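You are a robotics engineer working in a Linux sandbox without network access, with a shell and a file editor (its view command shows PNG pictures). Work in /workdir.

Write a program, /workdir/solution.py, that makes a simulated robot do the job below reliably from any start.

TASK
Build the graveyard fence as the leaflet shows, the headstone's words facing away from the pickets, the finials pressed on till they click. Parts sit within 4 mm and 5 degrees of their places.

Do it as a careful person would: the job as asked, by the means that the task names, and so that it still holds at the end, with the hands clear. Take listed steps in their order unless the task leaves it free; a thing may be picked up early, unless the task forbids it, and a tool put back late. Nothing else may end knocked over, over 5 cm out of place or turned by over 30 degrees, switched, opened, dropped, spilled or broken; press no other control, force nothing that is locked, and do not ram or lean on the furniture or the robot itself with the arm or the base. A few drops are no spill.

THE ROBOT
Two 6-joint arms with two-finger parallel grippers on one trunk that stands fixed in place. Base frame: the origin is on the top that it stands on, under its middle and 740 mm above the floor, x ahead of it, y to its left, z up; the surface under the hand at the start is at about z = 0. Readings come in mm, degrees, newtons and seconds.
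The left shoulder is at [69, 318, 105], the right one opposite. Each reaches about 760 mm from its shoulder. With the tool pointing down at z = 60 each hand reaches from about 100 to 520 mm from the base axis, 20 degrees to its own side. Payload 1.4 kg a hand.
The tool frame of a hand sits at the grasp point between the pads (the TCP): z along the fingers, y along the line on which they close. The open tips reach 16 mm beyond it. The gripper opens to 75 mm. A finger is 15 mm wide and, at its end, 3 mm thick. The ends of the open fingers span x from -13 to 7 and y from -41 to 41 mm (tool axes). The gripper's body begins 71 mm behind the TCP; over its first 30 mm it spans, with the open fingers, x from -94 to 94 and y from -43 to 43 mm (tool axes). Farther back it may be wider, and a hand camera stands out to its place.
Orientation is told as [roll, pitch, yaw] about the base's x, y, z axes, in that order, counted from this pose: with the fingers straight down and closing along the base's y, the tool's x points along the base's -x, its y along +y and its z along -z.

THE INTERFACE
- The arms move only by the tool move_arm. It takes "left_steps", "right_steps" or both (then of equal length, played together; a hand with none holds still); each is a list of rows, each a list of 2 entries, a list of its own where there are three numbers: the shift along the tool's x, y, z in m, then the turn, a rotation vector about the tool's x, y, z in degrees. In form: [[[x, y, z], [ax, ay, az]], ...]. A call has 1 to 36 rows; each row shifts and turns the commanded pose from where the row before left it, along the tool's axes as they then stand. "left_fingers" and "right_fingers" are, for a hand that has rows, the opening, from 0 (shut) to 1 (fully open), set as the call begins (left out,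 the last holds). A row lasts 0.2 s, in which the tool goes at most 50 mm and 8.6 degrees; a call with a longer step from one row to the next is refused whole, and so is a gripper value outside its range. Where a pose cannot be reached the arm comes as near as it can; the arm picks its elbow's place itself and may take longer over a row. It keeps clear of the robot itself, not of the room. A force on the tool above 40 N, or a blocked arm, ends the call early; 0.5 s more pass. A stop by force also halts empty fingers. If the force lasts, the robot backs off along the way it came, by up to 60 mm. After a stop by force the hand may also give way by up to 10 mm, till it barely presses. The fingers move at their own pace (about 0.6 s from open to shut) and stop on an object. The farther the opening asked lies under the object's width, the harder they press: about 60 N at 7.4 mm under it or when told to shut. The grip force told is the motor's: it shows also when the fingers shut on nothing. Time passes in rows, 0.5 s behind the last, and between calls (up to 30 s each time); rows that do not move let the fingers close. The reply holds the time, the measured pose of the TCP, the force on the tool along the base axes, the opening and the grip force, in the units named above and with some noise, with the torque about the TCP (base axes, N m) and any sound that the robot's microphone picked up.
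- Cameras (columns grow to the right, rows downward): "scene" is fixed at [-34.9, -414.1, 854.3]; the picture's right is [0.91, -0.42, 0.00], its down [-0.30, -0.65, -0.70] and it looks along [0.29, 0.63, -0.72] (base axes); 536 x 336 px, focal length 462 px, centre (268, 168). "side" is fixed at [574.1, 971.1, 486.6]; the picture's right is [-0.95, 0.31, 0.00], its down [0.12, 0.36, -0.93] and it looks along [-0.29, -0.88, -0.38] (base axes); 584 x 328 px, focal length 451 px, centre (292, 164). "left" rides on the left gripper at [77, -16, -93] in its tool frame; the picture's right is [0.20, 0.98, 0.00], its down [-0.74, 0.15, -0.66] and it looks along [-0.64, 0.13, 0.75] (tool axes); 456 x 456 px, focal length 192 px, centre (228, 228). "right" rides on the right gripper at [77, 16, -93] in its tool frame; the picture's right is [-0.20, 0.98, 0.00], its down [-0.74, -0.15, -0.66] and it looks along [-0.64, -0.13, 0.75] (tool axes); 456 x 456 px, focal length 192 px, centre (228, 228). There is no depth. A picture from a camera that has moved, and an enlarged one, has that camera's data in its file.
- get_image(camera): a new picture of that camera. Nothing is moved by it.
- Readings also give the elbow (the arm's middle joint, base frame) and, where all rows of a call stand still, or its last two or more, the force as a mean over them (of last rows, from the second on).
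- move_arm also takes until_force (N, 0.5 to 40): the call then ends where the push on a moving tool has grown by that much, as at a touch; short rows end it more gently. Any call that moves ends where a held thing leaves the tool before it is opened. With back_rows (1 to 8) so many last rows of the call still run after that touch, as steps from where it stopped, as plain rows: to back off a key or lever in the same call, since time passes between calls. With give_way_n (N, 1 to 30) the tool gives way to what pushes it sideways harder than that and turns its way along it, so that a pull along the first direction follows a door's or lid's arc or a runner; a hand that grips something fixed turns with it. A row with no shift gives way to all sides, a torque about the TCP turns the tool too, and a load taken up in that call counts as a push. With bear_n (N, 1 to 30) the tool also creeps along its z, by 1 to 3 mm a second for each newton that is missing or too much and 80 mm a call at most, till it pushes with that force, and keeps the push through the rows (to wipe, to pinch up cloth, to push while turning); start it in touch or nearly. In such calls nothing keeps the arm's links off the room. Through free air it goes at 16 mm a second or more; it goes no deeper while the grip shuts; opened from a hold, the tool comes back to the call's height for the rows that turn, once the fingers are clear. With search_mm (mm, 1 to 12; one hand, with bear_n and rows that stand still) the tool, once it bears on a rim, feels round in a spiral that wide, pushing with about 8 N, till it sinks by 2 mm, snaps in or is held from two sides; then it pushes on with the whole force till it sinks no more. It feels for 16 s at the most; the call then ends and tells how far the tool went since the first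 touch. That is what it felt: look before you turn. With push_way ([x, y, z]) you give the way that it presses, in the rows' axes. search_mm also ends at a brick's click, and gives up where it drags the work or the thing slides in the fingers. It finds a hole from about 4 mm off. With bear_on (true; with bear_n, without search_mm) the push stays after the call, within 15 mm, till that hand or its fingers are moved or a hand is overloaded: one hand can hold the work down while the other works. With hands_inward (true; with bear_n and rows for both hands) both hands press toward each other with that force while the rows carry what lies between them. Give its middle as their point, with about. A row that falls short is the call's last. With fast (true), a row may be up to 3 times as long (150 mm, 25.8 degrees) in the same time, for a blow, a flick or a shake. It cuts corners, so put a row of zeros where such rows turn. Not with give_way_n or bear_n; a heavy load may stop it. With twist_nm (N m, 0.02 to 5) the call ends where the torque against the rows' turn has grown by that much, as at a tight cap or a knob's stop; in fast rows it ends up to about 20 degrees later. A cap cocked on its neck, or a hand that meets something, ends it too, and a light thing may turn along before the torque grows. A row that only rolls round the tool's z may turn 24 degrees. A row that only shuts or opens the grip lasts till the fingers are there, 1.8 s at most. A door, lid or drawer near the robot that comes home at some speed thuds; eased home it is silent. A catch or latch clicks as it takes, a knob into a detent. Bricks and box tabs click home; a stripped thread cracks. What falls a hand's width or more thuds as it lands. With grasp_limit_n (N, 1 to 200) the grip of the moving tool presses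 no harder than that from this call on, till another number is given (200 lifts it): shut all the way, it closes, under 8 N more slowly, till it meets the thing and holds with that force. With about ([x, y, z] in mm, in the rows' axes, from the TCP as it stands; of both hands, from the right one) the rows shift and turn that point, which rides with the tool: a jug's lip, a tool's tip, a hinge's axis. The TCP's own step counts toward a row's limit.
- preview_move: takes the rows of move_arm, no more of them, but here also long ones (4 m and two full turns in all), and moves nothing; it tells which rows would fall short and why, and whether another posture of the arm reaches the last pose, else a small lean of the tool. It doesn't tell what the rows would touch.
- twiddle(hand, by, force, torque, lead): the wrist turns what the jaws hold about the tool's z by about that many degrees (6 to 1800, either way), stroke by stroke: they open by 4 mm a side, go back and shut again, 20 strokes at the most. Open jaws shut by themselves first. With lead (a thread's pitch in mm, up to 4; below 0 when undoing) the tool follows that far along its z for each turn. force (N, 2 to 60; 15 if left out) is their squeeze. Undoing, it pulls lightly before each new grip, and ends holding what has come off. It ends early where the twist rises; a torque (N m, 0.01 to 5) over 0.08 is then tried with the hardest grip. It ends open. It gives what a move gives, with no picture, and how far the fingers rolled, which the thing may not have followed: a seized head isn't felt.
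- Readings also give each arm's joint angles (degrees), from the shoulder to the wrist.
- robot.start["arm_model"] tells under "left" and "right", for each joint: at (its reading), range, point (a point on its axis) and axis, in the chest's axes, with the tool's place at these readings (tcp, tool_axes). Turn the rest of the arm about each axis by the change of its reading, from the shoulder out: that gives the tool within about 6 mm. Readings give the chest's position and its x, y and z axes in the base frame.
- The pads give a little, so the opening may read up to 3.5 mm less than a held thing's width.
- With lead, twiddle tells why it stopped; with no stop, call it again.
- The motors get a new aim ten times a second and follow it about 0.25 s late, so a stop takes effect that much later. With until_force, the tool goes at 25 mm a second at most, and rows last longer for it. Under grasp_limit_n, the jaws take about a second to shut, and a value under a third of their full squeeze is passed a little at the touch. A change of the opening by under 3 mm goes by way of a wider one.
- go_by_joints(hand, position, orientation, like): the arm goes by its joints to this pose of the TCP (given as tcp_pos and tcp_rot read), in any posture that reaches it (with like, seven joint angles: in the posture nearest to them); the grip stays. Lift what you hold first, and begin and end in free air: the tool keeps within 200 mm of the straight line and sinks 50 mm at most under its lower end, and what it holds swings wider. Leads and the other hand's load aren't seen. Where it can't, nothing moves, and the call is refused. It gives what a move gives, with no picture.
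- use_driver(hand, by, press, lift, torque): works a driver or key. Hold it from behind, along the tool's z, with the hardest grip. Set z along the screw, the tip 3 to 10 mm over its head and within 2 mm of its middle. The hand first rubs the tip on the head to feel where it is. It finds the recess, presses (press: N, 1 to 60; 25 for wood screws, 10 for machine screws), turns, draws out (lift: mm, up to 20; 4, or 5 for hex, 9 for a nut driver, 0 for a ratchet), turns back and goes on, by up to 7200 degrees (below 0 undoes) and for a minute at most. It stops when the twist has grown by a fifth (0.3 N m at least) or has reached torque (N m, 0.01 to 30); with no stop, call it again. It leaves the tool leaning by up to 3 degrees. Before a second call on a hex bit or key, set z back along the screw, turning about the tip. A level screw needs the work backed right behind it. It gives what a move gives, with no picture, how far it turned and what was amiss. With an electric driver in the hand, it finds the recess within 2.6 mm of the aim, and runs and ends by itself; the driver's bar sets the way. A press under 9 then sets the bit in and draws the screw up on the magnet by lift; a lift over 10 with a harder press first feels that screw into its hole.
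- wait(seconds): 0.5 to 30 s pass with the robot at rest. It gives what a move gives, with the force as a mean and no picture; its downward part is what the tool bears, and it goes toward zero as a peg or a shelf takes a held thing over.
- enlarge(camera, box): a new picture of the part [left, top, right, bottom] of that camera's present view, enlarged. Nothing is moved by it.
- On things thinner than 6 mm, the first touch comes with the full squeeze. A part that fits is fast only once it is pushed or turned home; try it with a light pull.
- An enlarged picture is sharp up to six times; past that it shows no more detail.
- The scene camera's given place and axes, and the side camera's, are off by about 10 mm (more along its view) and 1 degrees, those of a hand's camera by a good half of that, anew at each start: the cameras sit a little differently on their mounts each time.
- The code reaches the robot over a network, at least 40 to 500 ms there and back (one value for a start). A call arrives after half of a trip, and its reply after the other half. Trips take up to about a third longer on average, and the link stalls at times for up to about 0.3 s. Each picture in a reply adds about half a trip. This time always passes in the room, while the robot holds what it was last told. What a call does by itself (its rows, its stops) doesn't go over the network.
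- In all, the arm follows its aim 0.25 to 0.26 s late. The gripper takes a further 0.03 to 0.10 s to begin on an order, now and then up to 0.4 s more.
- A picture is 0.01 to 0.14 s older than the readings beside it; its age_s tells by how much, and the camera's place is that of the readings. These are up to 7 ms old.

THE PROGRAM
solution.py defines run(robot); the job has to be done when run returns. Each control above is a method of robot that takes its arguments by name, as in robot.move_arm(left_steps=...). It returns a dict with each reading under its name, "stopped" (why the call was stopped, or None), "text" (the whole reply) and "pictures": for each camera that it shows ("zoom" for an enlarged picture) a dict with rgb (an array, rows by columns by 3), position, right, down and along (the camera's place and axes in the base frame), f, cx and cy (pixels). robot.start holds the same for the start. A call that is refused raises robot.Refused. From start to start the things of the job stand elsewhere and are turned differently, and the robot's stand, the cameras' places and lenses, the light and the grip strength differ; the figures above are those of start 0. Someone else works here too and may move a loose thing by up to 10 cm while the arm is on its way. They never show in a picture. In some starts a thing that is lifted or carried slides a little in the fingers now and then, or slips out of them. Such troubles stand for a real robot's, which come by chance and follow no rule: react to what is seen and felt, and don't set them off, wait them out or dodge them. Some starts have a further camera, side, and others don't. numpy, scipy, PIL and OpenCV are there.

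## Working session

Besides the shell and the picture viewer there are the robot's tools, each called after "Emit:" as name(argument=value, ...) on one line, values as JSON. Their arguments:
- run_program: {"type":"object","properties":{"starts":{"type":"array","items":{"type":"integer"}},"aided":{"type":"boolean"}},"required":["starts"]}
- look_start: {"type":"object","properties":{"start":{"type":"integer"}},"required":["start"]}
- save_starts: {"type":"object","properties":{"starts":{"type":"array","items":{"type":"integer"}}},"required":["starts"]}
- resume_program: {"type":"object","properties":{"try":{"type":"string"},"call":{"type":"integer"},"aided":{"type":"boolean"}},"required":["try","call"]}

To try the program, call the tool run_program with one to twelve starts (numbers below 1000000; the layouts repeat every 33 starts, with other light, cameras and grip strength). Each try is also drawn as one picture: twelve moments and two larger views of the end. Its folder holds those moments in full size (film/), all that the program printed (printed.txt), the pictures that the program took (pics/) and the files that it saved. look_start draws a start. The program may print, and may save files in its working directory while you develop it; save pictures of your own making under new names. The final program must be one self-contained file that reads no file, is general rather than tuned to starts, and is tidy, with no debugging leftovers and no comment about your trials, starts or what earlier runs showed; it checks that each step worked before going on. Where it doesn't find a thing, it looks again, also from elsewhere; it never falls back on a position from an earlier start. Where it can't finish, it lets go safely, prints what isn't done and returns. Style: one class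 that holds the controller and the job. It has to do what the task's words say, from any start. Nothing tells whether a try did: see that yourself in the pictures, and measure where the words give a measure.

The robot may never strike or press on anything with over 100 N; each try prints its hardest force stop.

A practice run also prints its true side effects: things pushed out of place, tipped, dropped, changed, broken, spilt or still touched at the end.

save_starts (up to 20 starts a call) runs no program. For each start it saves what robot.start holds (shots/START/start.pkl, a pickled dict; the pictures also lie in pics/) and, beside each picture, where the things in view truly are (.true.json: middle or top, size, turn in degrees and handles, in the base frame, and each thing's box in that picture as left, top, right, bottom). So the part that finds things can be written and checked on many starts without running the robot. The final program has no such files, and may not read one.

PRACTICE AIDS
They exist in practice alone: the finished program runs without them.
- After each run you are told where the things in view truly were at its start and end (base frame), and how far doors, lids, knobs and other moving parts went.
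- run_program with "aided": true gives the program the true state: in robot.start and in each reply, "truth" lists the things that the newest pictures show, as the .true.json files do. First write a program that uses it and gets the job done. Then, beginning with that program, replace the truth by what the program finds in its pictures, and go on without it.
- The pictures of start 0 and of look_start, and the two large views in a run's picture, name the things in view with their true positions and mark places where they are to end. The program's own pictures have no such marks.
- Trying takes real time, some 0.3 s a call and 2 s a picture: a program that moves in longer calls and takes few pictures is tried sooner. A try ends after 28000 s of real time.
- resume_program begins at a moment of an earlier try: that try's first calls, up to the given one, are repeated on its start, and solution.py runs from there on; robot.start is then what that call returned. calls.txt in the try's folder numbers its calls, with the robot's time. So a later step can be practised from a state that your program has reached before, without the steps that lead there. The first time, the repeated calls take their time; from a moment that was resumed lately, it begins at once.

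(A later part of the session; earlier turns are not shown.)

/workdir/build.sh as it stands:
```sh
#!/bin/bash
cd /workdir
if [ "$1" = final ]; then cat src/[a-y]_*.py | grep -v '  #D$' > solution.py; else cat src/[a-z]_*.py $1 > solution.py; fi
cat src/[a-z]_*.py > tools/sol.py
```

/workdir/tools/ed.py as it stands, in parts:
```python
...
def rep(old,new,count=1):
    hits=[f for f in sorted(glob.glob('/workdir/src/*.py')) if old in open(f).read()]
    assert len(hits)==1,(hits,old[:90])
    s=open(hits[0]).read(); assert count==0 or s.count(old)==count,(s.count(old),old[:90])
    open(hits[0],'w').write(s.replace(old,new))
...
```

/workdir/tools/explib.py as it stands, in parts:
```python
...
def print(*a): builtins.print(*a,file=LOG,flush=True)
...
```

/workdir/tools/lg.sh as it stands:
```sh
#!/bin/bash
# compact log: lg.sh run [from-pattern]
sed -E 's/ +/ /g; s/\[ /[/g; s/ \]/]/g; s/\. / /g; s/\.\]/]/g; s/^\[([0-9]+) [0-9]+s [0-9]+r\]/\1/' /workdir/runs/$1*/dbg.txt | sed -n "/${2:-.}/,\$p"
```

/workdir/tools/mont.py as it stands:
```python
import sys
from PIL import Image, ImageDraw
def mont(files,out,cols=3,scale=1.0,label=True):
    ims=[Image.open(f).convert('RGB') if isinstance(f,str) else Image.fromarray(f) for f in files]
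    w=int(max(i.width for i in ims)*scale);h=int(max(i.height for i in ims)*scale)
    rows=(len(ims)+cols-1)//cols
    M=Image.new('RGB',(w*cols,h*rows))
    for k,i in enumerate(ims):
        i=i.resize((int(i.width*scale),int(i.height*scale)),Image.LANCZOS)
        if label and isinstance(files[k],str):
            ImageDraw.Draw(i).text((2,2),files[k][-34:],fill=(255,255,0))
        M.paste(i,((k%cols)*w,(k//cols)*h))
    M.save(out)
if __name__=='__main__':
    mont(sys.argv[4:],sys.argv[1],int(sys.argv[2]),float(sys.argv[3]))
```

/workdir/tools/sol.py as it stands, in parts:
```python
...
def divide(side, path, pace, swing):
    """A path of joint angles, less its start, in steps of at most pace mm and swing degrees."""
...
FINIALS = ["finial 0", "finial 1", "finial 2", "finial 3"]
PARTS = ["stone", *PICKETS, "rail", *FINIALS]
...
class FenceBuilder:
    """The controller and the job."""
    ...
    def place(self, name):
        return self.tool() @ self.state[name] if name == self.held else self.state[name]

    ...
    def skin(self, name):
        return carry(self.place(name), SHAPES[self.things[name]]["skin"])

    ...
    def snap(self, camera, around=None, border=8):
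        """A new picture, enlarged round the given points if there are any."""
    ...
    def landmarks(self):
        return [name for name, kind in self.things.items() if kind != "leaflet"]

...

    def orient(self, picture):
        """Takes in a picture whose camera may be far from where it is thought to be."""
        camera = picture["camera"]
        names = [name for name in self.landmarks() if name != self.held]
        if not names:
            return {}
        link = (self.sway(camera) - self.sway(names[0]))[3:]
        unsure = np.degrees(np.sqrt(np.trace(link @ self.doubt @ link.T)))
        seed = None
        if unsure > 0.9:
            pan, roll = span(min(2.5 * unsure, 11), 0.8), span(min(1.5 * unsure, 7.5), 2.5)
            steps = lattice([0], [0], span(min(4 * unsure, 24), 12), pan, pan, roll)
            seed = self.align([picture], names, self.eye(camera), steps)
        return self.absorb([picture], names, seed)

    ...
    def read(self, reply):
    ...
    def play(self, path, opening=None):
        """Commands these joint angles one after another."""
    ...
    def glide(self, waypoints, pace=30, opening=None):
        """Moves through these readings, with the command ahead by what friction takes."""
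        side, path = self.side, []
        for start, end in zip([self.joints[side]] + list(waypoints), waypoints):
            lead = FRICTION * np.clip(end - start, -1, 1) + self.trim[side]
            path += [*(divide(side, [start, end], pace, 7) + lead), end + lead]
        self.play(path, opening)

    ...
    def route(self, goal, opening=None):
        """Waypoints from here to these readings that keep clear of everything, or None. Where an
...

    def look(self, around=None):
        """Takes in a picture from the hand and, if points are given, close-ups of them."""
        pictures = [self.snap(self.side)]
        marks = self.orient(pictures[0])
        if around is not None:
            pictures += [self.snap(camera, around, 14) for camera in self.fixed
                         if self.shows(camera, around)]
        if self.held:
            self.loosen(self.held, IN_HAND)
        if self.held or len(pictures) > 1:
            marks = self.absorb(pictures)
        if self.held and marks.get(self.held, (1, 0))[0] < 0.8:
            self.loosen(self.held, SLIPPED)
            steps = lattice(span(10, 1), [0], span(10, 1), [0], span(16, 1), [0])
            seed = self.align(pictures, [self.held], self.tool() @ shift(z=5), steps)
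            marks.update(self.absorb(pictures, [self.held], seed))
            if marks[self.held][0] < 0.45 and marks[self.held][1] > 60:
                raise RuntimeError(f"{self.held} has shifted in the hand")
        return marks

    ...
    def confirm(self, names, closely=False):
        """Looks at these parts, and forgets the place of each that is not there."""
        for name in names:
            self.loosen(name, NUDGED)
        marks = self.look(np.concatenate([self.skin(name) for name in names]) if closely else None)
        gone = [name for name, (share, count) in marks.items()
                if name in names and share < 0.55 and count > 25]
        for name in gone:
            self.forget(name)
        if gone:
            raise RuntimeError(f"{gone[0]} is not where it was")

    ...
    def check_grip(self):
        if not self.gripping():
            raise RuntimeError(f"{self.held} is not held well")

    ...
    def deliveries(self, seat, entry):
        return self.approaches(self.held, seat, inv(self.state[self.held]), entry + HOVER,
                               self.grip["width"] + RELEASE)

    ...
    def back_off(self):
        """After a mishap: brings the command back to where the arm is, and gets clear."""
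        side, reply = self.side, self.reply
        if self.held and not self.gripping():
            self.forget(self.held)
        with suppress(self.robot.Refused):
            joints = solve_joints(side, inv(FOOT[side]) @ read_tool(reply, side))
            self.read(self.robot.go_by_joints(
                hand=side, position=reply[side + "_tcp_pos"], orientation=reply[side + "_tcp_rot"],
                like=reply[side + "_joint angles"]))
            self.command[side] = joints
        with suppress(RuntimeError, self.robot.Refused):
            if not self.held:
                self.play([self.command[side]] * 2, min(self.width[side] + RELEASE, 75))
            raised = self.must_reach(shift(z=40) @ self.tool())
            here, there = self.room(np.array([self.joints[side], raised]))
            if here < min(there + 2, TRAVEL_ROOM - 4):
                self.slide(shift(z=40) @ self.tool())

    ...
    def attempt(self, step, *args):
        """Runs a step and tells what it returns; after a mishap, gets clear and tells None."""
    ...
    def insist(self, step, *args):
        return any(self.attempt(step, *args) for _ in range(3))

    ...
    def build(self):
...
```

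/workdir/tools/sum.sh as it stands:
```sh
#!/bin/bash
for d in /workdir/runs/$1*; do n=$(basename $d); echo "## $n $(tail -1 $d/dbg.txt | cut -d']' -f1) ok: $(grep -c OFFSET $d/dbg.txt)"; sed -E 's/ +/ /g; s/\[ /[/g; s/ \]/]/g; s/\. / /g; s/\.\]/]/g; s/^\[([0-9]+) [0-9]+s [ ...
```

Emit:
run_program(starts=[33,38,46,80,49,50])

```text
start 33: the program ran to its end; ended at 677 s after 456 calls; force stops 0; side effects: none; picture: runs/016_start33/film.png
truly, at the start (base frame, mm): short picket middle [222.0, 403.0, 74.0], turned -90.0 degrees; tall picket middle [278.0, 403.0, 89.0], turned -90.0 degrees; tall picket middle [278.0, 347.0, 89.0], turned -90.0 degrees; short picket middle [222.0, 347.0, 74.0], turned -90.0 degrees; fence cross rail middle [383.0, 285.0, 6.0], turned 59.0 degrees; small headstone middle [330.0, -35.0, 44.0], turned -90.0 degrees; finial middle [229.0, -25.0, 24.0], turned 98.0 degrees; finial middle [348.0, 100.0, 24.0], turned -2.0 degrees; finial middle [156.0, 230.0, 24.0], turned 46.0 degrees; finial middle [430.0, -66.0, 24.0], turned -124.0 degrees; bat head middle [312.0, -173.0, 25.0], turned -150.0 degrees; bat body middle [257.0, -385.0, 42.0], turned -180.0 degrees; right bat wing middle [234.0, -226.0, 8.0], turned 180.0 degrees; bat leaflet middle [614.0, -385.0, 133.0], turned -90.0 degrees
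truly, at the end (base frame, mm): short picket middle [256.0, 260.0, 80.0], turned -139.0 degrees; tall picket middle [256.0, 200.0, 95.0], turned -136.0 degrees; tall picket middle [256.0, 140.0, 95.0], turned -151.0 degrees; short picket middle [256.0, 80.0, 80.0], turned 176.0 degrees; fence cross rail middle [257.0, 169.0, 116.0], turned -90.0 degrees; small headstone middle [216.0, 170.0, 50.0], turned -90.0 degrees; finial middle [256.0, 80.0, 157.0], turned 112.0 degrees; finial middle [256.0, 200.0, 187.0], turned 40.0 degrees; finial middle [256.0, 140.0, 187.0], turned -19.0 degrees; finial middle [256.0, 260.0, 157.0], turned -93.0 degrees; bat body middle [257.0, -385.0, 42.0], turned -180.0 degrees
The fence is built.

start 38: the program ran to its end; ended at 975 s after 578 calls; force stops 0; side effects: none; picture: runs/016_start38/film.png
truly, at the start (base frame, mm): short picket middle [222.0, 453.0, 74.0], turned -90.0 degrees; tall picket middle [278.0, 453.0, 89.0], turned -90.0 degrees; tall picket middle [278.0, 397.0, 89.0], turned -90.0 degrees; short picket middle [222.0, 397.0, 74.0], turned -90.0 degrees; fence cross rail middle [398.0, 358.0, 6.0], turned 96.0 degrees; small headstone middle [330.0, 15.0, 44.0], turned -90.0 degrees; finial middle [541.0, 64.0, 24.0], turned 0.0 degrees; finial middle [132.0, 43.0, 24.0], turned 30.0 degrees; finial middle [321.0, 260.0, 24.0], turned 99.0 degrees; finial middle [130.0, 187.0, 24.0], turned -141.0 degrees; bat body middle [257.0, -335.0, 42.0], turned -180.0 degrees; bat leaflet middle [614.0, -335.0, 133.0], turned -90.0 degrees; bat head middle [312.0, -123.0, 25.0], turned -150.0 degrees; right bat wing middle [234.0, -176.0, 8.0], turned 180.0 degrees
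truly, at the end (base frame, mm): short picket middle [256.0, 310.0, 80.0], turned -122.0 degrees; tall picket middle [256.0, 250.0, 95.0], turned -123.0 degrees; tall picket middle [256.0, 190.0, 95.0], turned -138.0 degrees; short picket middle [256.0, 130.0, 80.0], turned -174.0 degrees; fence cross rail middle [256.0, 220.0, 116.0], turned 89.0 degrees; small headstone middle [216.0, 220.0, 50.0], turned -90.0 degrees; finial middle [256.0, 250.0, 187.0], turned 58.0 degrees; finial middle [256.0, 310.0, 157.0], turned 104.0 degrees; finial middle [256.0, 190.0, 187.0], turned 144.0 degrees; finial middle [256.0, 130.0, 157.0], turned 143.0 degrees
Setback: tall 0 is not where it was
Setback: short 1 is not where it was
The fence is built.

start 46: the program ran to its end; ended at 713 s after 496 calls; force stops 0; side effects: none; picture: runs/016_start46/film.png
truly, at the start (base frame, mm): short picket middle [222.0, 353.0, 74.0], turned -90.0 degrees; tall picket middle [278.0, 353.0, 89.0], turned -90.0 degrees; tall picket middle [278.0, 297.0, 89.0], turned -81.0 degrees; short picket middle [222.0, 297.0, 74.0], turned -90.0 degrees; fence cross rail middle [362.0, 266.0, 6.0], turned -91.0 degrees; small headstone middle [330.0, -85.0, 44.0], turned -90.0 degrees; finial middle [180.0, 250.0, 24.0], turned -43.0 degrees; finial middle [62.0, 52.0, 24.0], turned -112.0 degrees; finial middle [352.0, 97.0, 24.0], turned 25.0 degrees; finial middle [162.0, -99.0, 24.0], turned 68.0 degrees; bat head middle [312.0, -223.0, 25.0], turned -150.0 degrees; right bat wing middle [234.0, -277.0, 8.0], turned 180.0 degrees; bat body middle [257.0, -435.0, 42.0], turned 180.0 degrees; bat leaflet middle [614.0, -435.0, 133.0], turned -90.0 degrees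; fence leaflet middle [576.0, 26.0, 133.0], turned -104.0 degrees
truly, at the end (base frame, mm): short picket middle [256.0, 210.0, 80.0], turned -159.0 degrees; tall picket middle [256.0, 150.0, 95.0], turned -133.0 degrees; tall picket middle [256.0, 90.0, 95.0], turned -144.0 degrees; short picket middle [256.0, 30.0, 80.0], turned -163.0 degrees; fence cross rail middle [256.0, 119.0, 116.0], turned -90.0 degrees; small headstone middle [216.0, 120.0, 50.0], turned -90.0 degrees; finial middle [256.0, 90.0, 187.0], turned -77.0 degrees; finial middle [256.0, 210.0, 157.0], turned -22.0 degrees; finial middle [256.0, 150.0, 187.0], turned 57.0 degrees; finial middle [256.0, 30.0, 157.0], turned 100.0 degrees; bat body middle [257.0, -435.0, 42.0], turned 180.0 degrees
The fence is built.

start 80: the program ran to its end; ended at 686 s after 415 calls; force stops 0; side effects: none; picture: runs/016_start80/film.png
truly, at the start (base frame, mm): short picket middle [222.0, 553.0, 74.0], turned -90.0 degrees; tall picket middle [278.0, 553.0, 89.0], turned -90.0 degrees; tall picket middle [278.0, 497.0, 89.0], turned -90.0 degrees; short picket middle [222.0, 497.0, 74.0], turned -90.0 degrees; fence cross rail middle [343.0, 345.0, 6.0], turned 79.0 degrees; small headstone middle [330.0, 115.0, 44.0], turned -90.0 degrees; finial middle [71.0, 101.0, 24.0], turned 39.0 degrees; finial middle [177.0, 450.0, 24.0], turned 91.0 degrees; finial middle [185.0, 145.0, 24.0], turned 178.0 degrees; finial middle [179.0, 45.0, 24.0], turned 124.0 degrees; bat body middle [257.0, -235.0, 42.0], turned -180.0 degrees; fence leaflet middle [540.0, 415.0, 133.0], turned -96.0 degrees; bat leaflet middle [614.0, -235.0, 133.0], turned -90.0 degrees; right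 bat wing middle [234.0, -76.0, 8.0], turned 180.0 degrees; bat head middle [312.0, -23.0, 25.0], turned -150.0 degrees
truly, at the end (base frame, mm): short picket middle [256.0, 230.0, 80.0], turned -145.0 degrees; tall picket middle [256.0, 290.0, 95.0], turned -154.0 degrees; tall picket middle [256.0, 350.0, 95.0], turned -98.0 degrees; short picket middle [256.0, 410.0, 80.0], turned -151.0 degrees; fence cross rail middle [256.0, 319.0, 116.0], turned 90.0 degrees; small headstone middle [216.0, 320.0, 50.0], turned -90.0 degrees; finial middle [256.0, 410.0, 157.0], turned -155.0 degrees; finial middle [256.0, 230.0, 157.0], turned 71.0 degrees; finial middle [256.0, 350.0, 187.0], turned -152.0 degrees; finial middle [256.0, 290.0, 187.0], turned -171.0 degrees
The fence is built.

start 49: the program ran to its end; ended at 718 s after 474 calls; force stops 0; side effects: none; picture: runs/016_start49/film.png
truly, at the start (base frame, mm): short picket middle [222.0, 453.0, 74.0], turned -90.0 degrees; tall picket middle [278.0, 453.0, 89.0], turned -90.0 degrees; tall picket middle [278.0, 397.0, 89.0], turned -90.0 degrees; short picket middle [222.0, 397.0, 74.0], turned -90.0 degrees; fence cross rail middle [407.0, 14.0, 6.0], turned 94.0 degrees; small headstone middle [330.0, 15.0, 44.0], turned -90.0 degrees; finial middle [380.0, 291.0, 24.0], turned -138.0 degrees; finial middle [174.0, 287.0, 24.0], turned 128.0 degrees; finial middle [146.0, 146.0, 24.0], turned 59.0 degrees; finial middle [221.0, 45.0, 24.0], turned 86.0 degrees; bat body middle [257.0, -335.0, 42.0], turned -180.0 degrees; bat leaflet middle [614.0, -335.0, 133.0], turned -90.0 degrees; bat head middle [312.0, -123.0, 25.0], turned -150.0 degrees
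truly, at the end (base frame, mm): short picket middle [256.0, 310.0, 80.0], turned -166.0 degrees; tall picket middle [256.0, 250.0, 95.0], turned -149.0 degrees; tall picket middle [256.0, 190.0, 95.0], turned -135.0 degrees; short picket middle [256.0, 130.0, 80.0], turned 175.0 degrees; fence cross rail middle [257.0, 219.0, 116.0], turned 90.0 degrees; small headstone middle [216.0, 220.0, 50.0], turned -89.0 degrees; finial middle [256.0, 250.0, 187.0], turned -94.0 degrees; finial middle [256.0, 190.0, 187.0], turned 83.0 degrees; finial middle [256.0, 130.0, 157.0], turned 39.0 degrees; finial middle [256.0, 310.0, 157.0], turned 160.0 degrees
The fence is built.

start 50: the program ran to its end; ended at 831 s after 559 calls; force stops 0; side effects: none; picture: runs/016_start50/film.png
truly, at the start (base frame, mm): short picket middle [222.0, 353.0, 74.0], turned -90.0 degrees; tall picket middle [278.0, 353.0, 89.0], turned -90.0 degrees; tall picket middle [278.0, 297.0, 89.0], turned -81.0 degrees; short picket middle [222.0, 297.0, 74.0], turned -90.0 degrees; fence cross rail middle [140.0, 234.0, 6.0], turned 90.0 degrees; small headstone middle [330.0, -85.0, 44.0], turned -90.0 degrees; finial middle [75.0, -158.0, 24.0], turned -39.0 degrees; finial middle [333.0, -6.0, 24.0], turned -134.0 degrees; finial middle [162.0, -32.0, 24.0], turned 108.0 degrees; finial middle [398.0, 66.0, 24.0], turned -5.0 degrees; bat head middle [312.0, -223.0, 25.0], turned -150.0 degrees; fence leaflet middle [561.0, 182.0, 133.0], turned -96.0 degrees; right bat wing middle [234.0, -277.0, 8.0], turned 180.0 degrees; bat body middle [257.0, -435.0, 42.0], turned 180.0 degrees; bat leaflet middle [614.0, -435.0, 133.0], turned -90.0 degrees
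truly, at the end (base frame, mm): short picket middle [256.0, 210.0, 80.0], turned -104.0 degrees; tall picket middle [256.0, 150.0, 95.0], turned -126.0 degrees; tall picket middle [256.0, 90.0, 95.0], turned -145.0 degrees; short picket middle [256.0, 30.0, 80.0], turned -145.0 degrees; fence cross rail middle [257.0, 119.0, 116.0], turned 90.0 degrees; small headstone middle [216.0, 120.0, 50.0], turned -90.0 degrees; finial middle [256.0, 210.0, 157.0], turned 18.0 degrees; finial middle [256.0, 90.0, 187.0], turned -85.0 degrees; finial middle [256.0, 30.0, 157.0], turned 156.0 degrees; finial middle [256.0, 150.0, 187.0], turned 15.0 degrees; bat body middle [257.0, -435.0, 42.0], turned 180.0 degrees
Setback: rail is not held well
Setback: there is no way to set rail down
Setback: there is no way to set rail down
The fence is built.
```

```bash
cd /workdir && tools/sum.sh 016; tools/lg.sh 016_start38 | grep -B12 -A3 MISHAP | cut -c1-260
```

```text
## 016_start33 [456 677s 976r ok: 50
32 RELOCATE finial 2 left 13 [100 80 0 0 0 0]
456 END []
## 016_start38 [578 975s 1358r ok: 50
31 RELOCATE finial 0 left 16 [140 100 0 0 0 0]
70 RELOCATE finial 2 left 22 [340 200 0 0 0 0]
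103 RELOCATE finial 3 left 13 [420 80 0 0 0 0]
246 MISHAP tall 0 is not where it was 30.6 [260.2 190.3 186.2]
341 MISHAP short 1 is not where it was 30.6 [260.8 130.1 190.1]
578 END []
## 016_start46 [496 713s 1055r ok: 50
32 RELOCATE finial 2 left -1 [100 80 0 0 0 0]
496 END []
## 016_start49 [474 718s 1052r ok: 50
32 RELOCATE finial 2 left 0 [320 380 0 0 0 0]
474 END []
## 016_start50 [559 831s 1203r ok: 51
32 RELOCATE rail left 8 [360 320 0 0 0 0]
46 MISHAP rail is not held well 0.0 [152.7 154.4 71.9]
47 !! {'stopped': 'stopped (left hand): the held thing left the tool; the commanded pose is now the measured one', 'stopped (left hand)': 'the held thing left the tool; t
50 RELOCATE rail left 5 [120 120 0 0 0 180]
314 MISHAP there is no way to set rail down 30.8 [122.6 90.3 66.9]
316 MISHAP there is no way to set rail down 31.1 [126.9 90.1 100]
559 END []
## 016_start80 [415 686s 983r ok: 50
415 END []
228 settle 0.9 [34 9 21 -12 43 31] [72 -52 32 -41 58 38]
229 look [108] ['left'] base:0.97/202 rail:0.99/166 finial2:0.88/56 finial3:0.97/37 holder:0.97/153 stone:0.81/97
231 look [109, 110, 111] ['left', 'scene', 'side'] base:0.96/980 rail:0.99/508 tall0:0.94/224 finial2:0.94/205 finial3:0.97/112 holder:0.94/209 stone:0.92/309 block:0.94/163 tall1:1.00/83 short0:1.00/67 short1:0.96/134 finial0:0.82/17
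231 line 2.9 [0.9 -2.5 38.7 0 -1.1 0.2] inhand [2.1 0.4 -2.7 -0.3 -0.5 -0.7]
233 settle 1.0 [33 15 -37 21 29 -14] [88 -44 13 -31 73 31]
234 look [112] ['left'] base:0.97/212 rail:0.99/166 finial2:0.91/55 finial3:0.95/38 holder:0.95/155 stone:0.90/101
236 look [113, 114, 115] ['left', 'scene', 'side'] base:0.96/993 rail:0.99/504 tall0:0.96/224 finial2:0.97/204 finial3:0.96/113 holder:0.94/213 stone:0.91/304 block:0.96/163 tall1:1.00/80 short0:1.00/70 short1:0.97/134 finial0:0.79/14
236 line 1.9 [-0.4 -1.6 35.6 -0.2 -0.2 0.6] inhand [2.1 0.4 -2.7 -0.4 -0.7 -1]
238 lower 21 [-0 0.3 24.2 0 -0.2 0.5] [0.4, -0.6, -0.4] 14.6
240 lower -4 [0.3 -0.6 -0.5 0.1 -0.2 -0.5] [0.3, 0.7, 1.0] 14.6
244 look [116] ['left'] base:1.00/185 rail:0.95/172 tall0:0.97/101 finial2:0.90/59 finial3:1.00/36 holder:0.94/157 stone:0.97/77
246 look [117, 118, 119] ['left', 'scene', 'side'] base:0.96/1024 rail:0.97/516 tall0:0.52/260 finial2:0.94/213 finial3:0.97/118 holder:0.97/319 stone:0.94/297 block:0.96/161 short1:0.98/92 tall1:1.00/79 short0:1.00/67 finial0:0.84/38
246 MISHAP tall 0 is not where it was 30.6 [260.2 190.3 186.2]
249 look [120] ['scene'] base:0.93/475 block:0.96/95 rail:0.99/90 short0:1.00/26 short1:0.92/36 finial0:0.96/70 finial2:0.95/65 finial3:0.95/63 holder:0.98/300 stone:0.93/82
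249 rated tall [(0.76, 0.88, 0.9, 59, 261, 191)]
250 close ('tall 0', 0.76, 0.88, 0.88, 76, 261, 191) ('short', 0.76, 0.87, 0.88, 75, 261, 191)
--
323 settle 0.0 [5 31 -27 20 2 -7] [30 -1 -48 5 16 22]
324 look [152] ['left'] base:0.97/118 rail:1.00/38 tall1:0.83/24 finial0:0.93/43 finial1:0.95/74 finial2:0.82/73 finial3:1.00/36 holder:0.88/67 stone:1.00/18 tall0:0.94/116
326 look [153, 154, 155] ['left', 'scene', 'side'] base:0.94/913 rail:1.00/222 tall1:0.96/204 short1:0.94/235 finial0:0.93/84 finial1:0.94/88 finial2:0.90/194 finial3:0.97/185 holder:0.94/403 stone:0.95/243 tall0:0.95/259 block:0.96/125 short0:0.93/83
326 line 3.0 [0.1 -2.9 37.4 0.3 -1 -0.6] inhand [3.6 0.5 -0.7 0.8 0.2 0.7]
328 settle 1.0 [-4 -22 -16 16 5 19] [27 -12 -56 13 19 32]
329 look [156] ['left'] base:0.93/123 rail:1.00/46 tall1:1.00/24 finial0:0.95/41 finial1:0.89/74 finial2:0.83/70 finial3:0.97/40 holder:0.93/74 stone:1.00/16 tall0:0.93/114
331 look [157, 158, 159] ['left', 'scene', 'side'] base:0.95/910 rail:1.00/232 tall1:0.98/199 short1:0.95/234 finial0:0.93/81 finial1:0.89/88 finial2:0.90/184 finial3:0.97/185 holder:0.96/405 stone:0.94/243 tall0:0.95/268 block:0.97/128 short0:0.94/83
331 line 1.3 [-1.1 -0.1 35.8 0.1 0.2 0.1] inhand [3.5 0.5 -0.7 0.7 0.2 0.5]
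333 lower 21 [1 0.4 24.3 -0.1 -0.2 0.2] [-0.2, -1.1, 1.4] 14.6
335 lower -4 [1.4 0.4 -0 -0 -0.2 -0.1] [0.8, -0.3, 2.9] 14.6
339 look [160] ['left'] base:0.91/108 rail:1.00/47 tall1:1.00/19 short1:0.93/86 finial0:0.94/17 finial1:0.91/77 finial2:0.77/75 finial3:0.95/44 holder:0.96/76 tall0:0.89/110
341 look [161, 162, 163] ['left', 'scene', 'side'] base:0.92/910 rail:0.99/222 tall1:0.98/155 short1:0.36/254 finial0:0.97/94 finial1:0.90/112 finial2:0.90/182 finial3:0.97/175 holder:0.96/496 tall0:0.94/289 stone:0.92/236 block:0.95/137 short0:1.00/61
341 MISHAP short 1 is not where it was 30.6 [260.8 130.1 190.1]
344 look [164] ['scene'] base:0.94/437 block:0.94/101 tall1:0.96/77 finial0:0.92/65 finial1:0.96/67 finial2:0.65/48 finial3:0.94/62 holder:0.99/292 stone:0.87/76 tall0:0.96/50
344 rated short [(0.75, 0.85, 0.91, 57, 261, 131)]
345 close ('short 1', 0.73, 0.82, 0.86, 78, 261, 131) ('tall', 0.72, 0.82, 0.85, 79, 261, 131)
```

```bash
cd /workdir && tools/lg.sh 016_start50 | grep -B16 -A8 MISHAP | cut -c1-240 | head -90
```

```text
31 look [11] ['scene'] base:0.98/434 block:0.93/105 filled-holder:1.00/48 rail:1.00/52 tall0:0.98/101 tall1:0.99/81 short1:0.98/47 finial2:0.83/52
31 rated finial [(0.73, 0.73, 0.97, 67, 413, 74)]
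32 close ('finial 3', 0.75, 0.75, 0.93, 114, 413, 74)
32 found finial 3 scene 0.75 [413 73.5 0 -0 0 0]
32 foresee finial 0 19.9
32 foresee finial 1 19.4
32 foresee finial 2 17.6
32 foresee finial 3 10.9
32 foresee rail -inf
32 RELOCATE rail left 8 [360 320 0 0 0 0]
32 plans rail [(8, np.float64(11.0)), (5, np.float64(14.2)), (3, np.float64(10.0)), (0, np.float64(8.0))]
32 travel [61.8 -9.3 125.1 70.2 89.5 -29.7] 2
36 look [12] ['left'] base:0.95/389 rail:1.00/126 finial0:1.00/52 finial1:0.85/20 finial3:0.96/68
38 look [13, 14, 15] ['left', 'scene', 'side'] base:0.92/1002 rail:0.97/698 finial0:1.00/68 finial1:0.86/21 finial3:0.96/70 block:0.98/184 tall0:1.00/22 short0:0.97/30 short1:1.00/24 finial2:1.00/12
42 look [16] ['left'] base:0.97/254 rail:0.98/124 finial0:0.86/64 finial3:0.96/28
42 grasp rail [152.6 240.9 -0 -0.1 -0.3 0.6] err [-0.2 1 -1.3 0.1 0.3 -0.1] [61.8 -4.7 133.5 56.9 89.5 -29.6]
46 MISHAP rail is not held well 0.0 [152.7 154.4 71.9]
47 !! {'stopped': 'stopped (left hand): the held thing left the tool; the commanded pose is now the measured one', 'stopped (left hand)': 'the held thing left the tool; the commanded pose is now the measured one'}
49 look [17] ['scene'] base:0.96/298 block:1.00/52 short0:1.00/16 short1:1.00/22 finial0:1.00/28
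49 rated rail [(0.86, 0.89, 0.96, 295, 156, 230), (0.78, 0.88, 0.79, 293, 156, 230), (0.74, 0.79, 0.82, 226, 156, 290), (0.63, 0.78, 0.62, 227, 156, 291)]
50 close ('rail', 0.88, 0.92, 0.96, 315, 156, 230)
50 found rail scene 0.88 [156.1 230.5 -0 0.1 -0 0.1]
50 foresee rail -7.7
50 RELOCATE rail left 5 [120 120 0 0 0 180]
50 plans rail [(11, np.float64(8.0)), (8, np.float64(11.0)), (8, np.float64(11.2)), (7, np.float64(5.2))]
--
294 look [147] ['left'] base:0.94/187 block:1.00/58 tall0:0.94/100 tall1:0.97/101 short0:0.95/87 short1:1.00/79 finial2:0.95/21 finial3:0.93/42 holder:0.93/42 stone:0.96/110
296 look [148, 149, 150] ['left', 'scene', 'side'] base:0.90/598 block:0.97/343 tall0:0.96/211 tall1:0.97/214 short0:0.95/221 short1:0.99/168 finial2:0.96/107 finial3:0.97/132 holder:0.93/87 stone:0.91/309 finial0:0.99/87 rail:0.71/101
296 OFFSET short 0 [0.3 -0 0.1] False
296 ===== rail
296 OFFSET rail [149.1 -110 0.2] False
296 plans rail [(5, np.float64(3.8)), (2, np.float64(6.8)), (2, np.float64(7.0)), (0, np.float64(5.0))]
296 travel [71.5 -12.7 126.6 58.4 85 -19.8] 2
299 look [151] ['left'] base:0.89/264 tall0:1.00/17 short1:0.96/72 finial0:1.00/51 finial1:0.90/42 finial2:0.94/31 holder:0.71/49 stone:0.96/57 rail:1.00/165
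301 look [152, 153, 154] ['left', 'scene', 'side'] base:0.88/789 tall0:1.00/17 short1:0.97/88 finial0:0.98/222 finial1:0.90/42 finial2:0.90/31 holder:0.72/50 stone:0.97/178 rail:0.87/593 block:0.99/72
305 look [155] ['left'] base:0.97/151 short1:0.91/64 finial0:0.97/38 finial1:0.98/46 finial2:0.77/13 stone:1.00/25 rail:0.97/166
307 settle 1.0 [-8 11 -7 -16 -14 -17] [14 -12 32 -65 25 12]
307 grasp rail [120.8 118.8 0.1 0 -0 0.2] err [0.9 -0.3 -0.3 -0.1 0.2 -0.1] [71.4 -8.6 136.3 44.7 85 -19.7]
312 look [156] ['left'] base:0.90/254 short1:0.91/81 finial2:0.97/31 holder:0.79/63 stone:0.91/44
314 look [157, 158, 159] ['left', 'scene', 'side'] base:0.90/729 short1:0.95/137 finial2:0.97/31 holder:0.77/66 stone:0.91/176 rail:0.14/485 block:0.93/27 tall0:1.00/44 tall1:1.00/11 finial0:0.97/212
314 look [160, 161, 162] ['left', 'scene', 'side'] rail:0.87/504
314 inhand [1.8 0 1.5 -0.2 -10.5 0.2] 30.8
314 MISHAP there is no way to set rail down 30.8 [122.6 90.3 66.9]
316 MISHAP there is no way to set rail down 31.1 [126.9 90.1 100]
318 travel [14.9 17.1 98.9 69.3 86 -77] 2
321 look [163] ['left'] base:0.99/193 block:1.00/50 tall0:0.85/26 tall1:1.00/40 short0:1.00/22 short1:0.50/14 finial0:0.83/12 finial3:0.88/33 holder:1.00/10 stone:0.89/37
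321 look [164] ['left'] base:0.99/193 block:1.00/50 tall0:0.85/26 tall1:1.00/40 short0:1.00/22 short1:0.50/14 finial0:0.83/12 finial3:0.93/29 holder:1.00/10 stone:0.89/37 rail:0.91/152
321 line 23.5 [3.7 -1.3 42.8 -3.6 -1.1 -0.2] inhand [2.3 -0 1.8 -0.1 -13.8 0.1]
325 settle 1.4 [-12 -19 -17 52 -19 -32] [8 -22 24 -39 15 -4]
326 look [165] ['left'] base:0.89/167 block:1.00/40 tall0:1.00/13 tall1:1.00/16 finial0:1.00/12 finial3:1.00/29 holder:0.62/13
328 look [166, 167, 168] ['left', 'scene', 'side'] base:0.90/300 block:0.96/321 tall0:0.72/86 tall1:0.93/69 finial0:1.00/11 finial3:0.98/45 holder:0.69/13 rail:0.98/566 short0:0.89/105 short1:0.94/67 stone:0.93/70 finial2:1.00/24
328 line 2.7 [0.7 -1.7 4.3 -0.7 -0.4 0.2] inhand [2 -0 2.5 -0.4 -14.4 0.2]
```

```bash
cd /workdir && tools/py mont.py ../v/a.png 3 0.55 ../runs/016_start38/ov/117.jpg ../runs/016_start38/ov/118.jpg ../runs/016_start38/ov/119.jpg ../runs/016_start38/ov/161.jpg ../runs/016_start38/ov/162.jpg ../runs/016_start38/ov/163.jpg; tools/lg.sh 016_start38 "246 MISHAP" | head -24 | cut -c1-200
```

```text
246 MISHAP tall 0 is not where it was 30.6 [260.2 190.3 186.2]
249 look [120] ['scene'] base:0.93/475 block:0.96/95 rail:0.99/90 short0:1.00/26 short1:0.92/36 finial0:0.96/70 finial2:0.95/65 finial3:0.95/63 holder:0.98/300 stone:0.93/82
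249 rated tall [(0.76, 0.88, 0.9, 59, 261, 191)]
250 close ('tall 0', 0.76, 0.88, 0.88, 76, 261, 191) ('short', 0.76, 0.87, 0.88, 75, 261, 191)
251 look [121] ['side'] base:0.91/460 block:0.94/121 rail:0.90/285 tall1:1.00/34 short0:1.00/41 short1:1.00/58 finial0:0.97/91 finial1:0.93/72 finial2:0.96/75 finial3:0.97/91 holder:0.96/213 stone:0.8
251 rated tall [(0.82, 0.87, 0.99, 84, 261, 191), (0.43, 0.55, 0.48, 126, 385, 277), (0.4, 0.49, 0.48, 134, 386, 286), (0.4, 0.5, 0.47, 131, 277, 85)]
252 close ('tall 0', 0.83, 0.89, 0.99, 87, 261, 192) ('short', 0.72, 0.78, 0.87, 84, 261, 192)
252 found tall 0 side 0.83 [261.2 191.6 11.9 0.1 0 1.5]
252 OFFSET tall 0 [0.8 -0 0] False
252 ===== tall 1
252 OFFSET tall 1 [205.6 -6.3 0] False
252 plans tall 1 [(20, np.float64(1.0)), (20, np.float64(1.0)), (19, np.float64(1.0)), (18, np.float64(1.0))]
252 travel [-37.7 -25 114 52.9 87.1 -2.2] 3
255 look [122] ['left'] block:1.00/50 rail:1.00/202 tall1:0.95/102 short0:0.89/98 short1:0.89/35
257 look [123, 124, 125] ['left', 'scene', 'side'] block:0.99/273 rail:1.00/621 tall1:0.97/319 short0:0.94/204 short1:0.94/195 tall0:0.99/122 base:0.98/94 finial2:1.00/37 stone:0.98/91
261 look [126] ['left'] block:1.00/94 rail:1.00/187 tall1:1.00/49 short0:0.98/90 short1:0.90/70
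263 settle 2.2 [-80 30 -13 22 -80 -19] [48 -29 7 -20 33 21]
265 settle 1.9 [-54 6 -29 38 -24 -13] [22 -26 -7 -1 21 15]
267 settle 1.0 [-36 -5 -23 24 -37 -14] [3 -28 -19 11 2 8]
267 grasp tall 1 [282.2 455.7 6 -0.4 0.3 3] err [0.6 -0.8 1.1 -0.2 0.1 0.2] [-37.7 -26 127.3 41.1 86.3 -3.8]
272 look [127] ['left'] block:0.98/48 rail:0.99/207 short0:0.90/94 short1:0.85/40
274 look [128, 129, 130] ['left', 'scene', 'side'] block:0.99/155 rail:1.00/494 tall1:0.98/253 short0:0.95/196 short1:0.93/182 base:0.92/13 stone:1.00/23 tall0:0.99/81
274 inhand [1.2 0.4 -1.8 -0.6 0.5 -0.7] 14.6
274 travel [22 -37.6 118.6 62.6 101 18.3] 2
```

View /workdir/v/a.png

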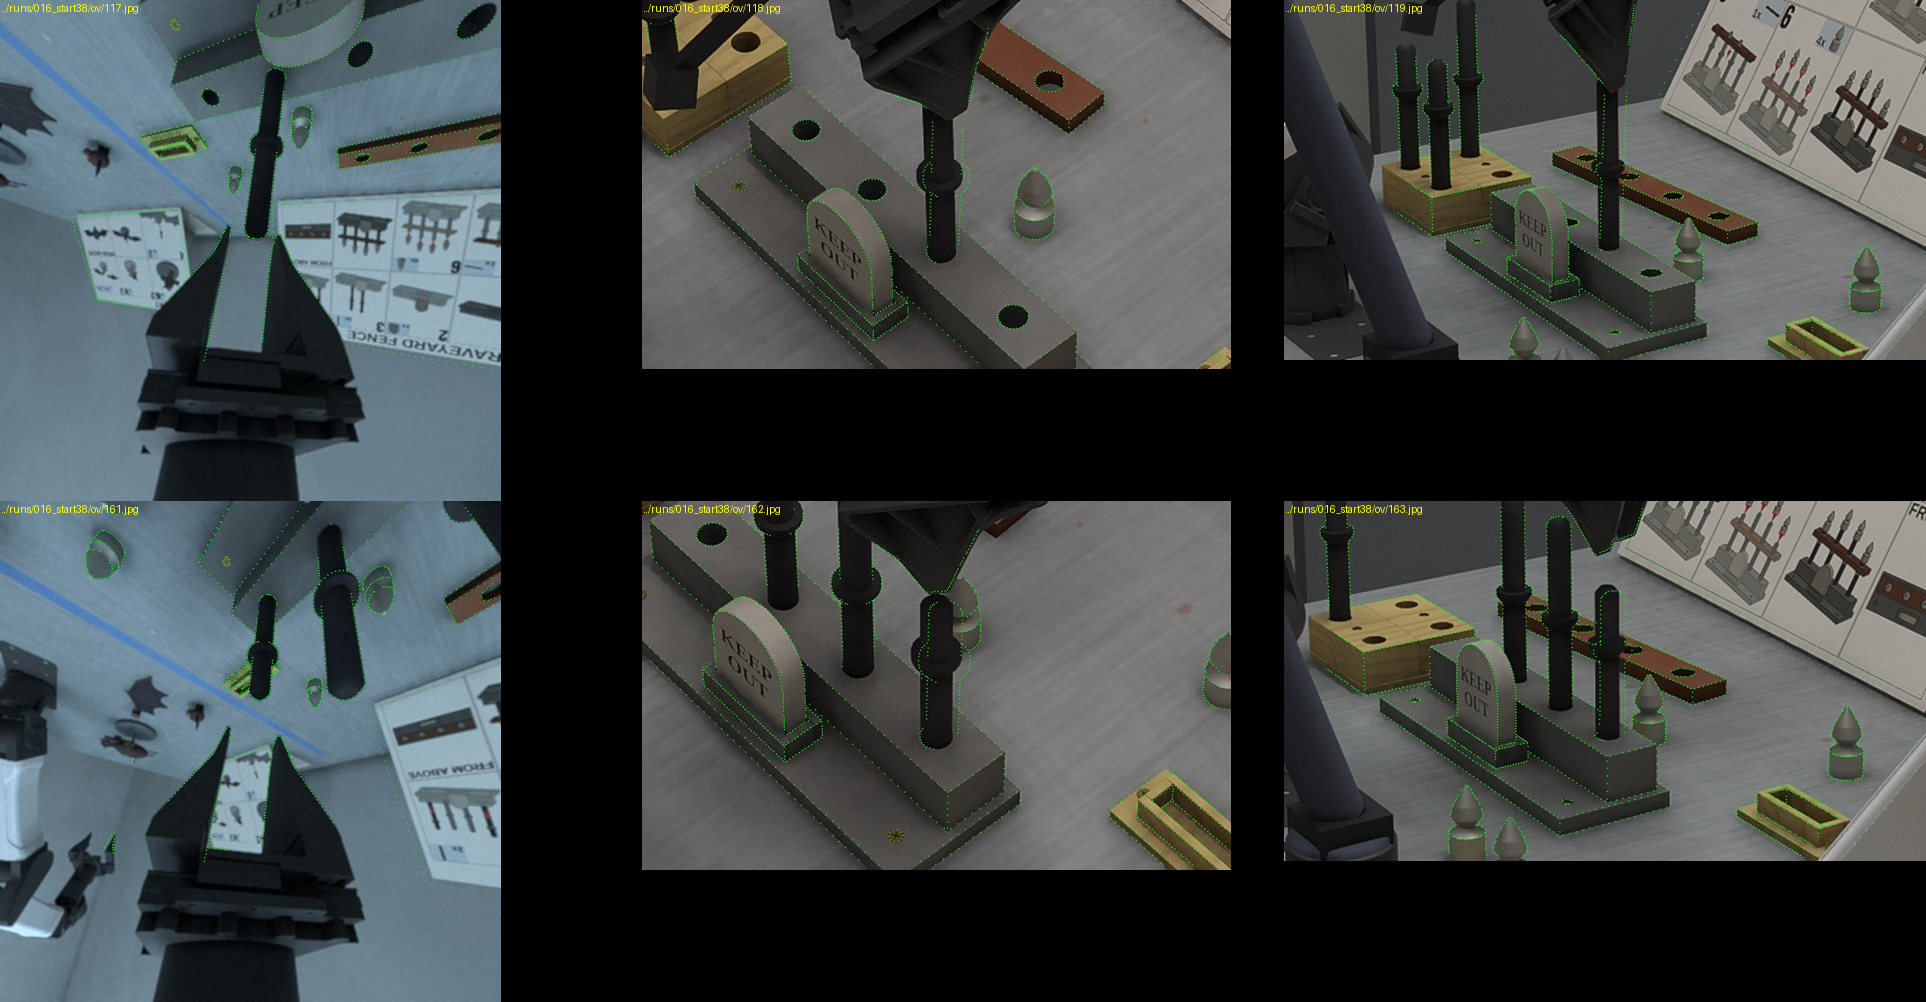

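```bash
cd /workdir && for d in runs/01[2-6]*; do echo -n "$(basename $d):$(grep -c "'side'" $d/dbg.txt) "; done; echo; ls shots | wc -l; for s in $(ls shots | sort -n); do ls shots/$s/pics | grep -q side || echo -n "$s "; done; echo; cat tools/ck.py; cat tools/ed.py; ls runs/016_start38 | head -30; sed -n 240,250p runs/016_start38/calls.txt | cut -c1-200
```

```text
012_start0:33 012_start14:9 012_start3:35 012_start5:40 013_start23:0 013_start6:0 014_start3:0 015_start39:49 015_start47:47 015_start56:49 016_start33:37 016_start38:50 016_start46:42 016_start49:42 016_start50:56 016_start80:41 
40

import os; os.environ['OMP_NUM_THREADS']=os.environ['OPENBLAS_NUM_THREADS']='1'
from sol import *
import glob
def load(run,call):
    f=glob.glob(f'/workdir/runs/{run}*/ck_{call:04d}.pkl')[0]
    b=FenceBuilder.__new__(FenceBuilder); b.__dict__.update(pickle.load(open(f,'rb'))); b.reply={'time':0}; b.note=lambda *a:print(*a)
    return b
def why(b,q,opening=None,n=4):
    own=b.arm_bodies(b.side,q,opening); out=[]
    mv={k:v for k,v in own.items() if k[1]!='shoulder'}
    if b.held: mv['held']=(b.things[b.held],own[b.side,'palm'][1]@b.state[b.held])
    st={k:v for k,v in b.bodies().items() if k not in own and k!=b.held}
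    for k,(kind,P) in mv.items():
        S=carry(P,SHAPES[kind]['skin'])[None]
        T=dict(st)
        if kind not in LIMBS: T.update({x:own[x] for x in own if x[1] in('shoulder','upper arm')})
        for o,(ok,oP) in T.items(): out.append((round(float(gap(S,ok,oP,80)[0]),1),k,o))
    return sorted(out,key=lambda e:e[0])[:n]
import glob
def rep(old,new,count=1):
    hits=[f for f in sorted(glob.glob('/workdir/src/*.py')) if old in open(f).read()]
    assert len(hits)==1,(hits,old[:90])
    s=open(hits[0]).read(); assert count==0 or s.count(old)==count,(s.count(old),old[:90])
    open(hits[0],'w').write(s.replace(old,new))
def method(name,new):
    """replace a whole method"""
    import re
    for f in sorted(glob.glob('/workdir/src/[b-y]*.py')):
        s=open(f).read();m=re.search(r'^    def '+name+r'\(.*?(?=^    def |^    # ----|^    @|^def |\Z)',s,re.S|re.M)
        if m:
            tail='\n\n\n' if s[m.end():].startswith('def ') else '\n\n'
            open(f,'w').write(s[:m.start()]+(new.strip('\n')+tail if new.strip() else '')+s[m.end():]);return
    raise KeyError(name)
calls.txt
ck_0031.pkl
ck_0149.pkl
ck_0201.pkl
ck_0248.pkl
ck_0252.pkl
ck_0294.pkl
ck_0343.pkl
ck_0347.pkl
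ck_0389.pkl
ck_0429.pkl
ck_0467.pkl
ck_0505.pkl
ck_0538.pkl
dbg.txt
film
film.png
ov
pics
printed.txt
solution.py
240 438.1 s move_arm
241 439.3 s move_arm
242 440.7 s move_arm
243 442.7 s move_arm
244 443.0 s get_image
245 443.6 s enlarge
246 444.0 s enlarge
247 445.7 s go_by_joints
248 447.1 s move_arm
249 447.3 s enlarge
250 449.0 s enlarge
```

```bash
cd /workdir && for d in runs/01[2-6]*; do tools/lg.sh $(basename $d) | awk -v n=$(basename $d) '/plans rail/{p=$0; f=1} f&&/^[0-9]+ inhand/{print n, substr(p,1,45), $0; f=0}'; done | sed 's/np.float64//g'; echo; for d in runs/01[2-6]*; do tools/lg.sh $(basename $d) | grep -E "inhand" | sed -E 's/.*inhand \[([^]]*)\].*/\1/' | awk -v n=$(basename $d) '{if ($3>4||$3<-4||$1>5||$1<-5||$5>5||$5<-5) print n, NR, $0}'; done | head -40
```

```text
012_start0 182 plans rail [(12, (0.4)), (10, n 198 inhand [-0.4 0 -2 0.5 -0.1 0.1] 31.0
012_start3 190 plans rail [(2, (3.6)), (-3, np 204 inhand [-0.7 0.1 -0.4 0.2 -0 0.1] 31.0
012_start5 317 plans rail [(9, (0.4)), (9, np. 331 inhand [-0.2 0.2 2.8 0.5 -0.1 0.4] 30.8
015_start39 295 plans rail [(10, (6.4)), (9, np 313 inhand [0.5 -0.1 -1.3 -0 0.1 -0.1] 31.0
015_start47 373 plans rail [(7, (8.0)), (6, np. 391 inhand [0.6 0.1 -0.1 0.1 -0 0.3] 31.0
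015_start47 415 plans rail [(6, (6.4)), (6, np. 435 inhand [-0.4 0.1 -1 0.3 -0.2 -0] 31.0
015_start56 263 plans rail [(6, (6.4)), (6, np. 283 inhand [-0.7 -0.2 -1.3 -0.1 -0.2 -0] 31.0
016_start33 255 plans rail [(9, (0.4)), (6, np. 273 inhand [-2.2 -0.1 -1.3 0.1 -0.2 -0.2] 30.9
016_start38 389 plans rail [(5, (0.4)), (5, np. 407 inhand [-0.6 0.1 -0.4 0.4 -0.2 -0.2] 30.9
016_start46 289 plans rail [(8, (0.4)), (7, np. 305 inhand [-0.9 -0 0.8 0.4 0.5 -0] 30.9
016_start49 282 plans rail [(5, (0.4)), (4, np. 304 inhand [-1.4 0.2 0.4 0.2 -0.1 -0.1] 31.0
016_start50 50 plans rail [(11, (8.0)), (8, np. 66 inhand [0.9 0 1.4 -0.3 -0.3 0.1] 30.8
016_start50 296 plans rail [(5, (3.8)), (2, np. 314 inhand [1.8 0 1.5 -0.2 -10.5 0.2] 30.8
016_start50 350 plans rail [(5, (0.8)), (4, np. 370 inhand [1.7 0.2 1.4 0.6 0.1 -0.4] 30.8
016_start80 236 plans rail [(4, (8.0)), (4, np. 254 inhand [-1.9 0.1 -1 0.4 -0.5 0.3] 31.1

012_start3 3 -0.1 -0.3 -4.2 0 -0.9 0.9
012_start3 4 -0.1 -0.3 -4.2 0.2 -0.8 0.9
012_start3 5 -0.2 -0.3 -4.2 0.2 -0.8 0.9
015_start47 29 -0.2 -0.2 -0.3 0 18.9 0.5
015_start47 30 -3.2 0.1 0.6 0.1 25.1 1.3
015_start47 31 -6 -0.1 2.2 -0 31.7 1.5
015_start47 32 -5.5 0 3.2 -0 36.5 2.3
016_start50 24 1.8 0 1.5 -0.2 -10.5 0.2
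016_start50 25 2.3 -0 1.8 -0.1 -13.8 0.1
016_start50 26 2 -0 2.5 -0.4 -14.4 0.2
016_start50 27 2 0 2.5 -0.5 -14.4 0.2
016_start50 28 2 -0 2.5 -0.5 -14.4 0.2
016_start80 1 -0.1 0.1 11.7 -0.3 -0.7 0.1
016_start80 2 0.1 0 11.8 -0.3 -0.9 0.1
016_start80 3 0.3 0 11.6 -0.3 -1.1 0.2
```

```bash
cd /workdir && cat > /tmp/e.py <<'EOF'
from ed import *
rep('''    def orient(self, picture):
        """Takes in a picture whose camera may be far from where it is thought to be."""
        camera = picture["camera"]
        names = [name for name in self.landmarks() if name != self.held]
''','''    def orient(self, picture, doubtful=()):
        """Takes in a picture whose camera may be far from where it is thought to be."""
        camera = picture["camera"]
        names = [name for name in self.landmarks() if name != self.held and name not in doubtful]
''')
rep('''    def look(self, around=None):
        """Takes in a picture from the hand and, if points are given, close-ups of them."""
        pictures = [self.snap(self.side)]
        marks = self.orient(pictures[0])
''','''    def look(self, around=None, doubtful=()):
        """Takes in a picture from the hand and, if points are given, close-ups of them."""
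        pictures = [self.snap(self.side)]
        marks = self.orient(pictures[0], doubtful)
''')
rep('''        if self.held or len(pictures) > 1:
''','''        if self.held or doubtful or len(pictures) > 1:
''')
rep('''        marks = self.look(np.concatenate([self.skin(name) for name in names]) if closely else None)
''','''        around = np.concatenate([self.skin(name) for name in names]) if closely else None
        marks = self.look(around, names)
''')
rep('''            self.command[side] = joints
        with suppress(RuntimeError, self.robot.Refused):
            if not self.held:
''','''            self.command[side] = self.joints[side] if self.reply["stopped"] else joints
        with suppress(RuntimeError, self.robot.Refused):
            if not self.held and (reply[side + "_finger_force"] > 5 or self.width[side] < 5):
''')
EOF
tools/py /tmp/e.py
cat > drop.py <<'EOF'


_bring = FenceBuilder.bring
def _dropping(self, seat, entry):
    if self.held in self.DROPS and self.side == "left":
        share = self.DROPS.pop(self.held)
        for _, spin, column in self.deliveries(seat, entry)[:5]:
            way = self.route(column[0])
            if way:
                path = divide(self.side, [self.joints[self.side]] + way, 30, 7)
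                self.glide(list(path[:max(1, int(len(path) * share))]))
                break
        self.note("DROP", self.held, round(share, 2), self.place(self.held)[:3, 3])
        self.play([self.command[self.side]] * 2, self.width[self.side] + 8)
        self.play([self.command[self.side]] * 3, 0)
        self.check_grip()
    return _bring(self, seat, entry)
FenceBuilder.bring = _dropping
_locate = FenceBuilder.locate
def _locating(self, name):
    missing = name not in self.things
    if missing and name in self.last_seen:
        for cam in ("scene", "side"):
            r = self.robot.get_image(camera=cam)
            word = name.split()[0]
            self.note("TRUTH", cam, [{k: v for k, v in t.items() if k in ("middle", "size", "turn", "turned", "tilt", "tipped")} for t in r.get("truth", []) if word in t["name"] and np.linalg.norm(np.array(t.get("middle", [0, 0, 0]))[:2] - self.last_seen[name][:2]) < 250])
            cv2.imwrite(f"drop_{_N[1]:04d}.jpg", r["pictures"][cam]["rgb"][..., ::-1])
    _locate(self, name)
FenceBuilder.locate = _locating
def _work(self):
    for name in FINIALS + ["rail"]:
        self.insist(self.make_handy, name)
    for name in self.seats:
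        self.note("=====", name); self.checkpoint(name)
        done = any(self.attempt(self.fit_part, name, k % 3 == 2) for k in range(5))
        if not done and name not in FINIALS:
            return
FenceBuilder.work = _work
def run(robot):
    rng = np.random.default_rng(int(abs(robot.start["pictures"]["scene"]["position"][0]) * 1000))
    if rng.random() < 0.5:
        robot.start["pictures"].pop("side")
    b = FenceBuilder(robot)
    names = [rng.choice(PARTS[:6] + ["stone"])] + list(rng.choice(FINIALS, 2, replace=False))
    FenceBuilder.DROPS = {str(n): rng.uniform(0, 0.9) for n in names}
    b.note("PLAN", b.fixed, FenceBuilder.DROPS)
    b.build()
EOF
./build.sh drop.py; python3 - <<'EOF'
import json,glob
print(open(glob.glob('/workdir/shots/3/pics/*scene.true.json')[0]).read()[:900])
EOF
```

```text
{"time_s": 0.0, "things": [{"name": "short picket", "centre": [222.0, 353.0, 74.0], "size": [25.0, 25.0, 135.0], "yaw": -90.0, "tilt": 0, "foot_top_z": [6.0, 141.0], "box": [246, 120, 254, 148]}, {"name": "tall picket", "centre": [278.0, 353.0, 89.0], "size": [25.0, 25.0, 165.0], "yaw": -90.0, "tilt": 0, "foot_top_z": [6.0, 171.0], "box": [260, 105, 267, 139]}, {"name": "tall picket", "centre": [278.0, 298.0, 89.0], "size": [25.0, 25.0, 165.0], "yaw": -81.0, "tilt": 0, "foot_top_z": [6.0, 171.0], "box": [271, 113, 279, 149]}, {"name": "short picket", "centre": [222.0, 297.0, 74.0], "size": [25.0, 25.0, 135.0], "yaw": -90.0, "tilt": 0, "foot_top_z": [6.0, 141.0], "box": [258, 129, 266, 158]}, {"name": "fence cross rail", "centre": [317.0, 134.0, 6.0], "size": [240.0, 32.0, 12.0], "yaw": -90.0, "tilt": 0, "foot_top_z": [0.0, 12.0], "box": [289, 151, 352, 200]}, {"name": "small headstone", 
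```

```bash
cd /workdir && python3 - <<'EOF'
s=open('drop.py').read()
import re
a=s.index('            self.note("TRUTH"'); b=s.index('\n',a)
s=s[:a]+'''            self.note("TRUTH", cam, [(t["centre"], t["yaw"], t["tilt"]) for t in r.get("truth", []) if word in t["name"] and "centre" in t and (t["tilt"] > 3 or np.linalg.norm(np.array(t["centre"])[:2] - self.last_seen[name][:2]) < 50)])'''+s[b:]
open('drop.py','w').write(s)
EOF
./build.sh drop.py; sed -i 's/MISHAP|RELOCATE|!!|END|SLID/MISHAP|RELOCATE|!!|END|SLID|DROP|PLAN|TRUTH scene/' tools/sum.sh
```

```text
(no output)
```

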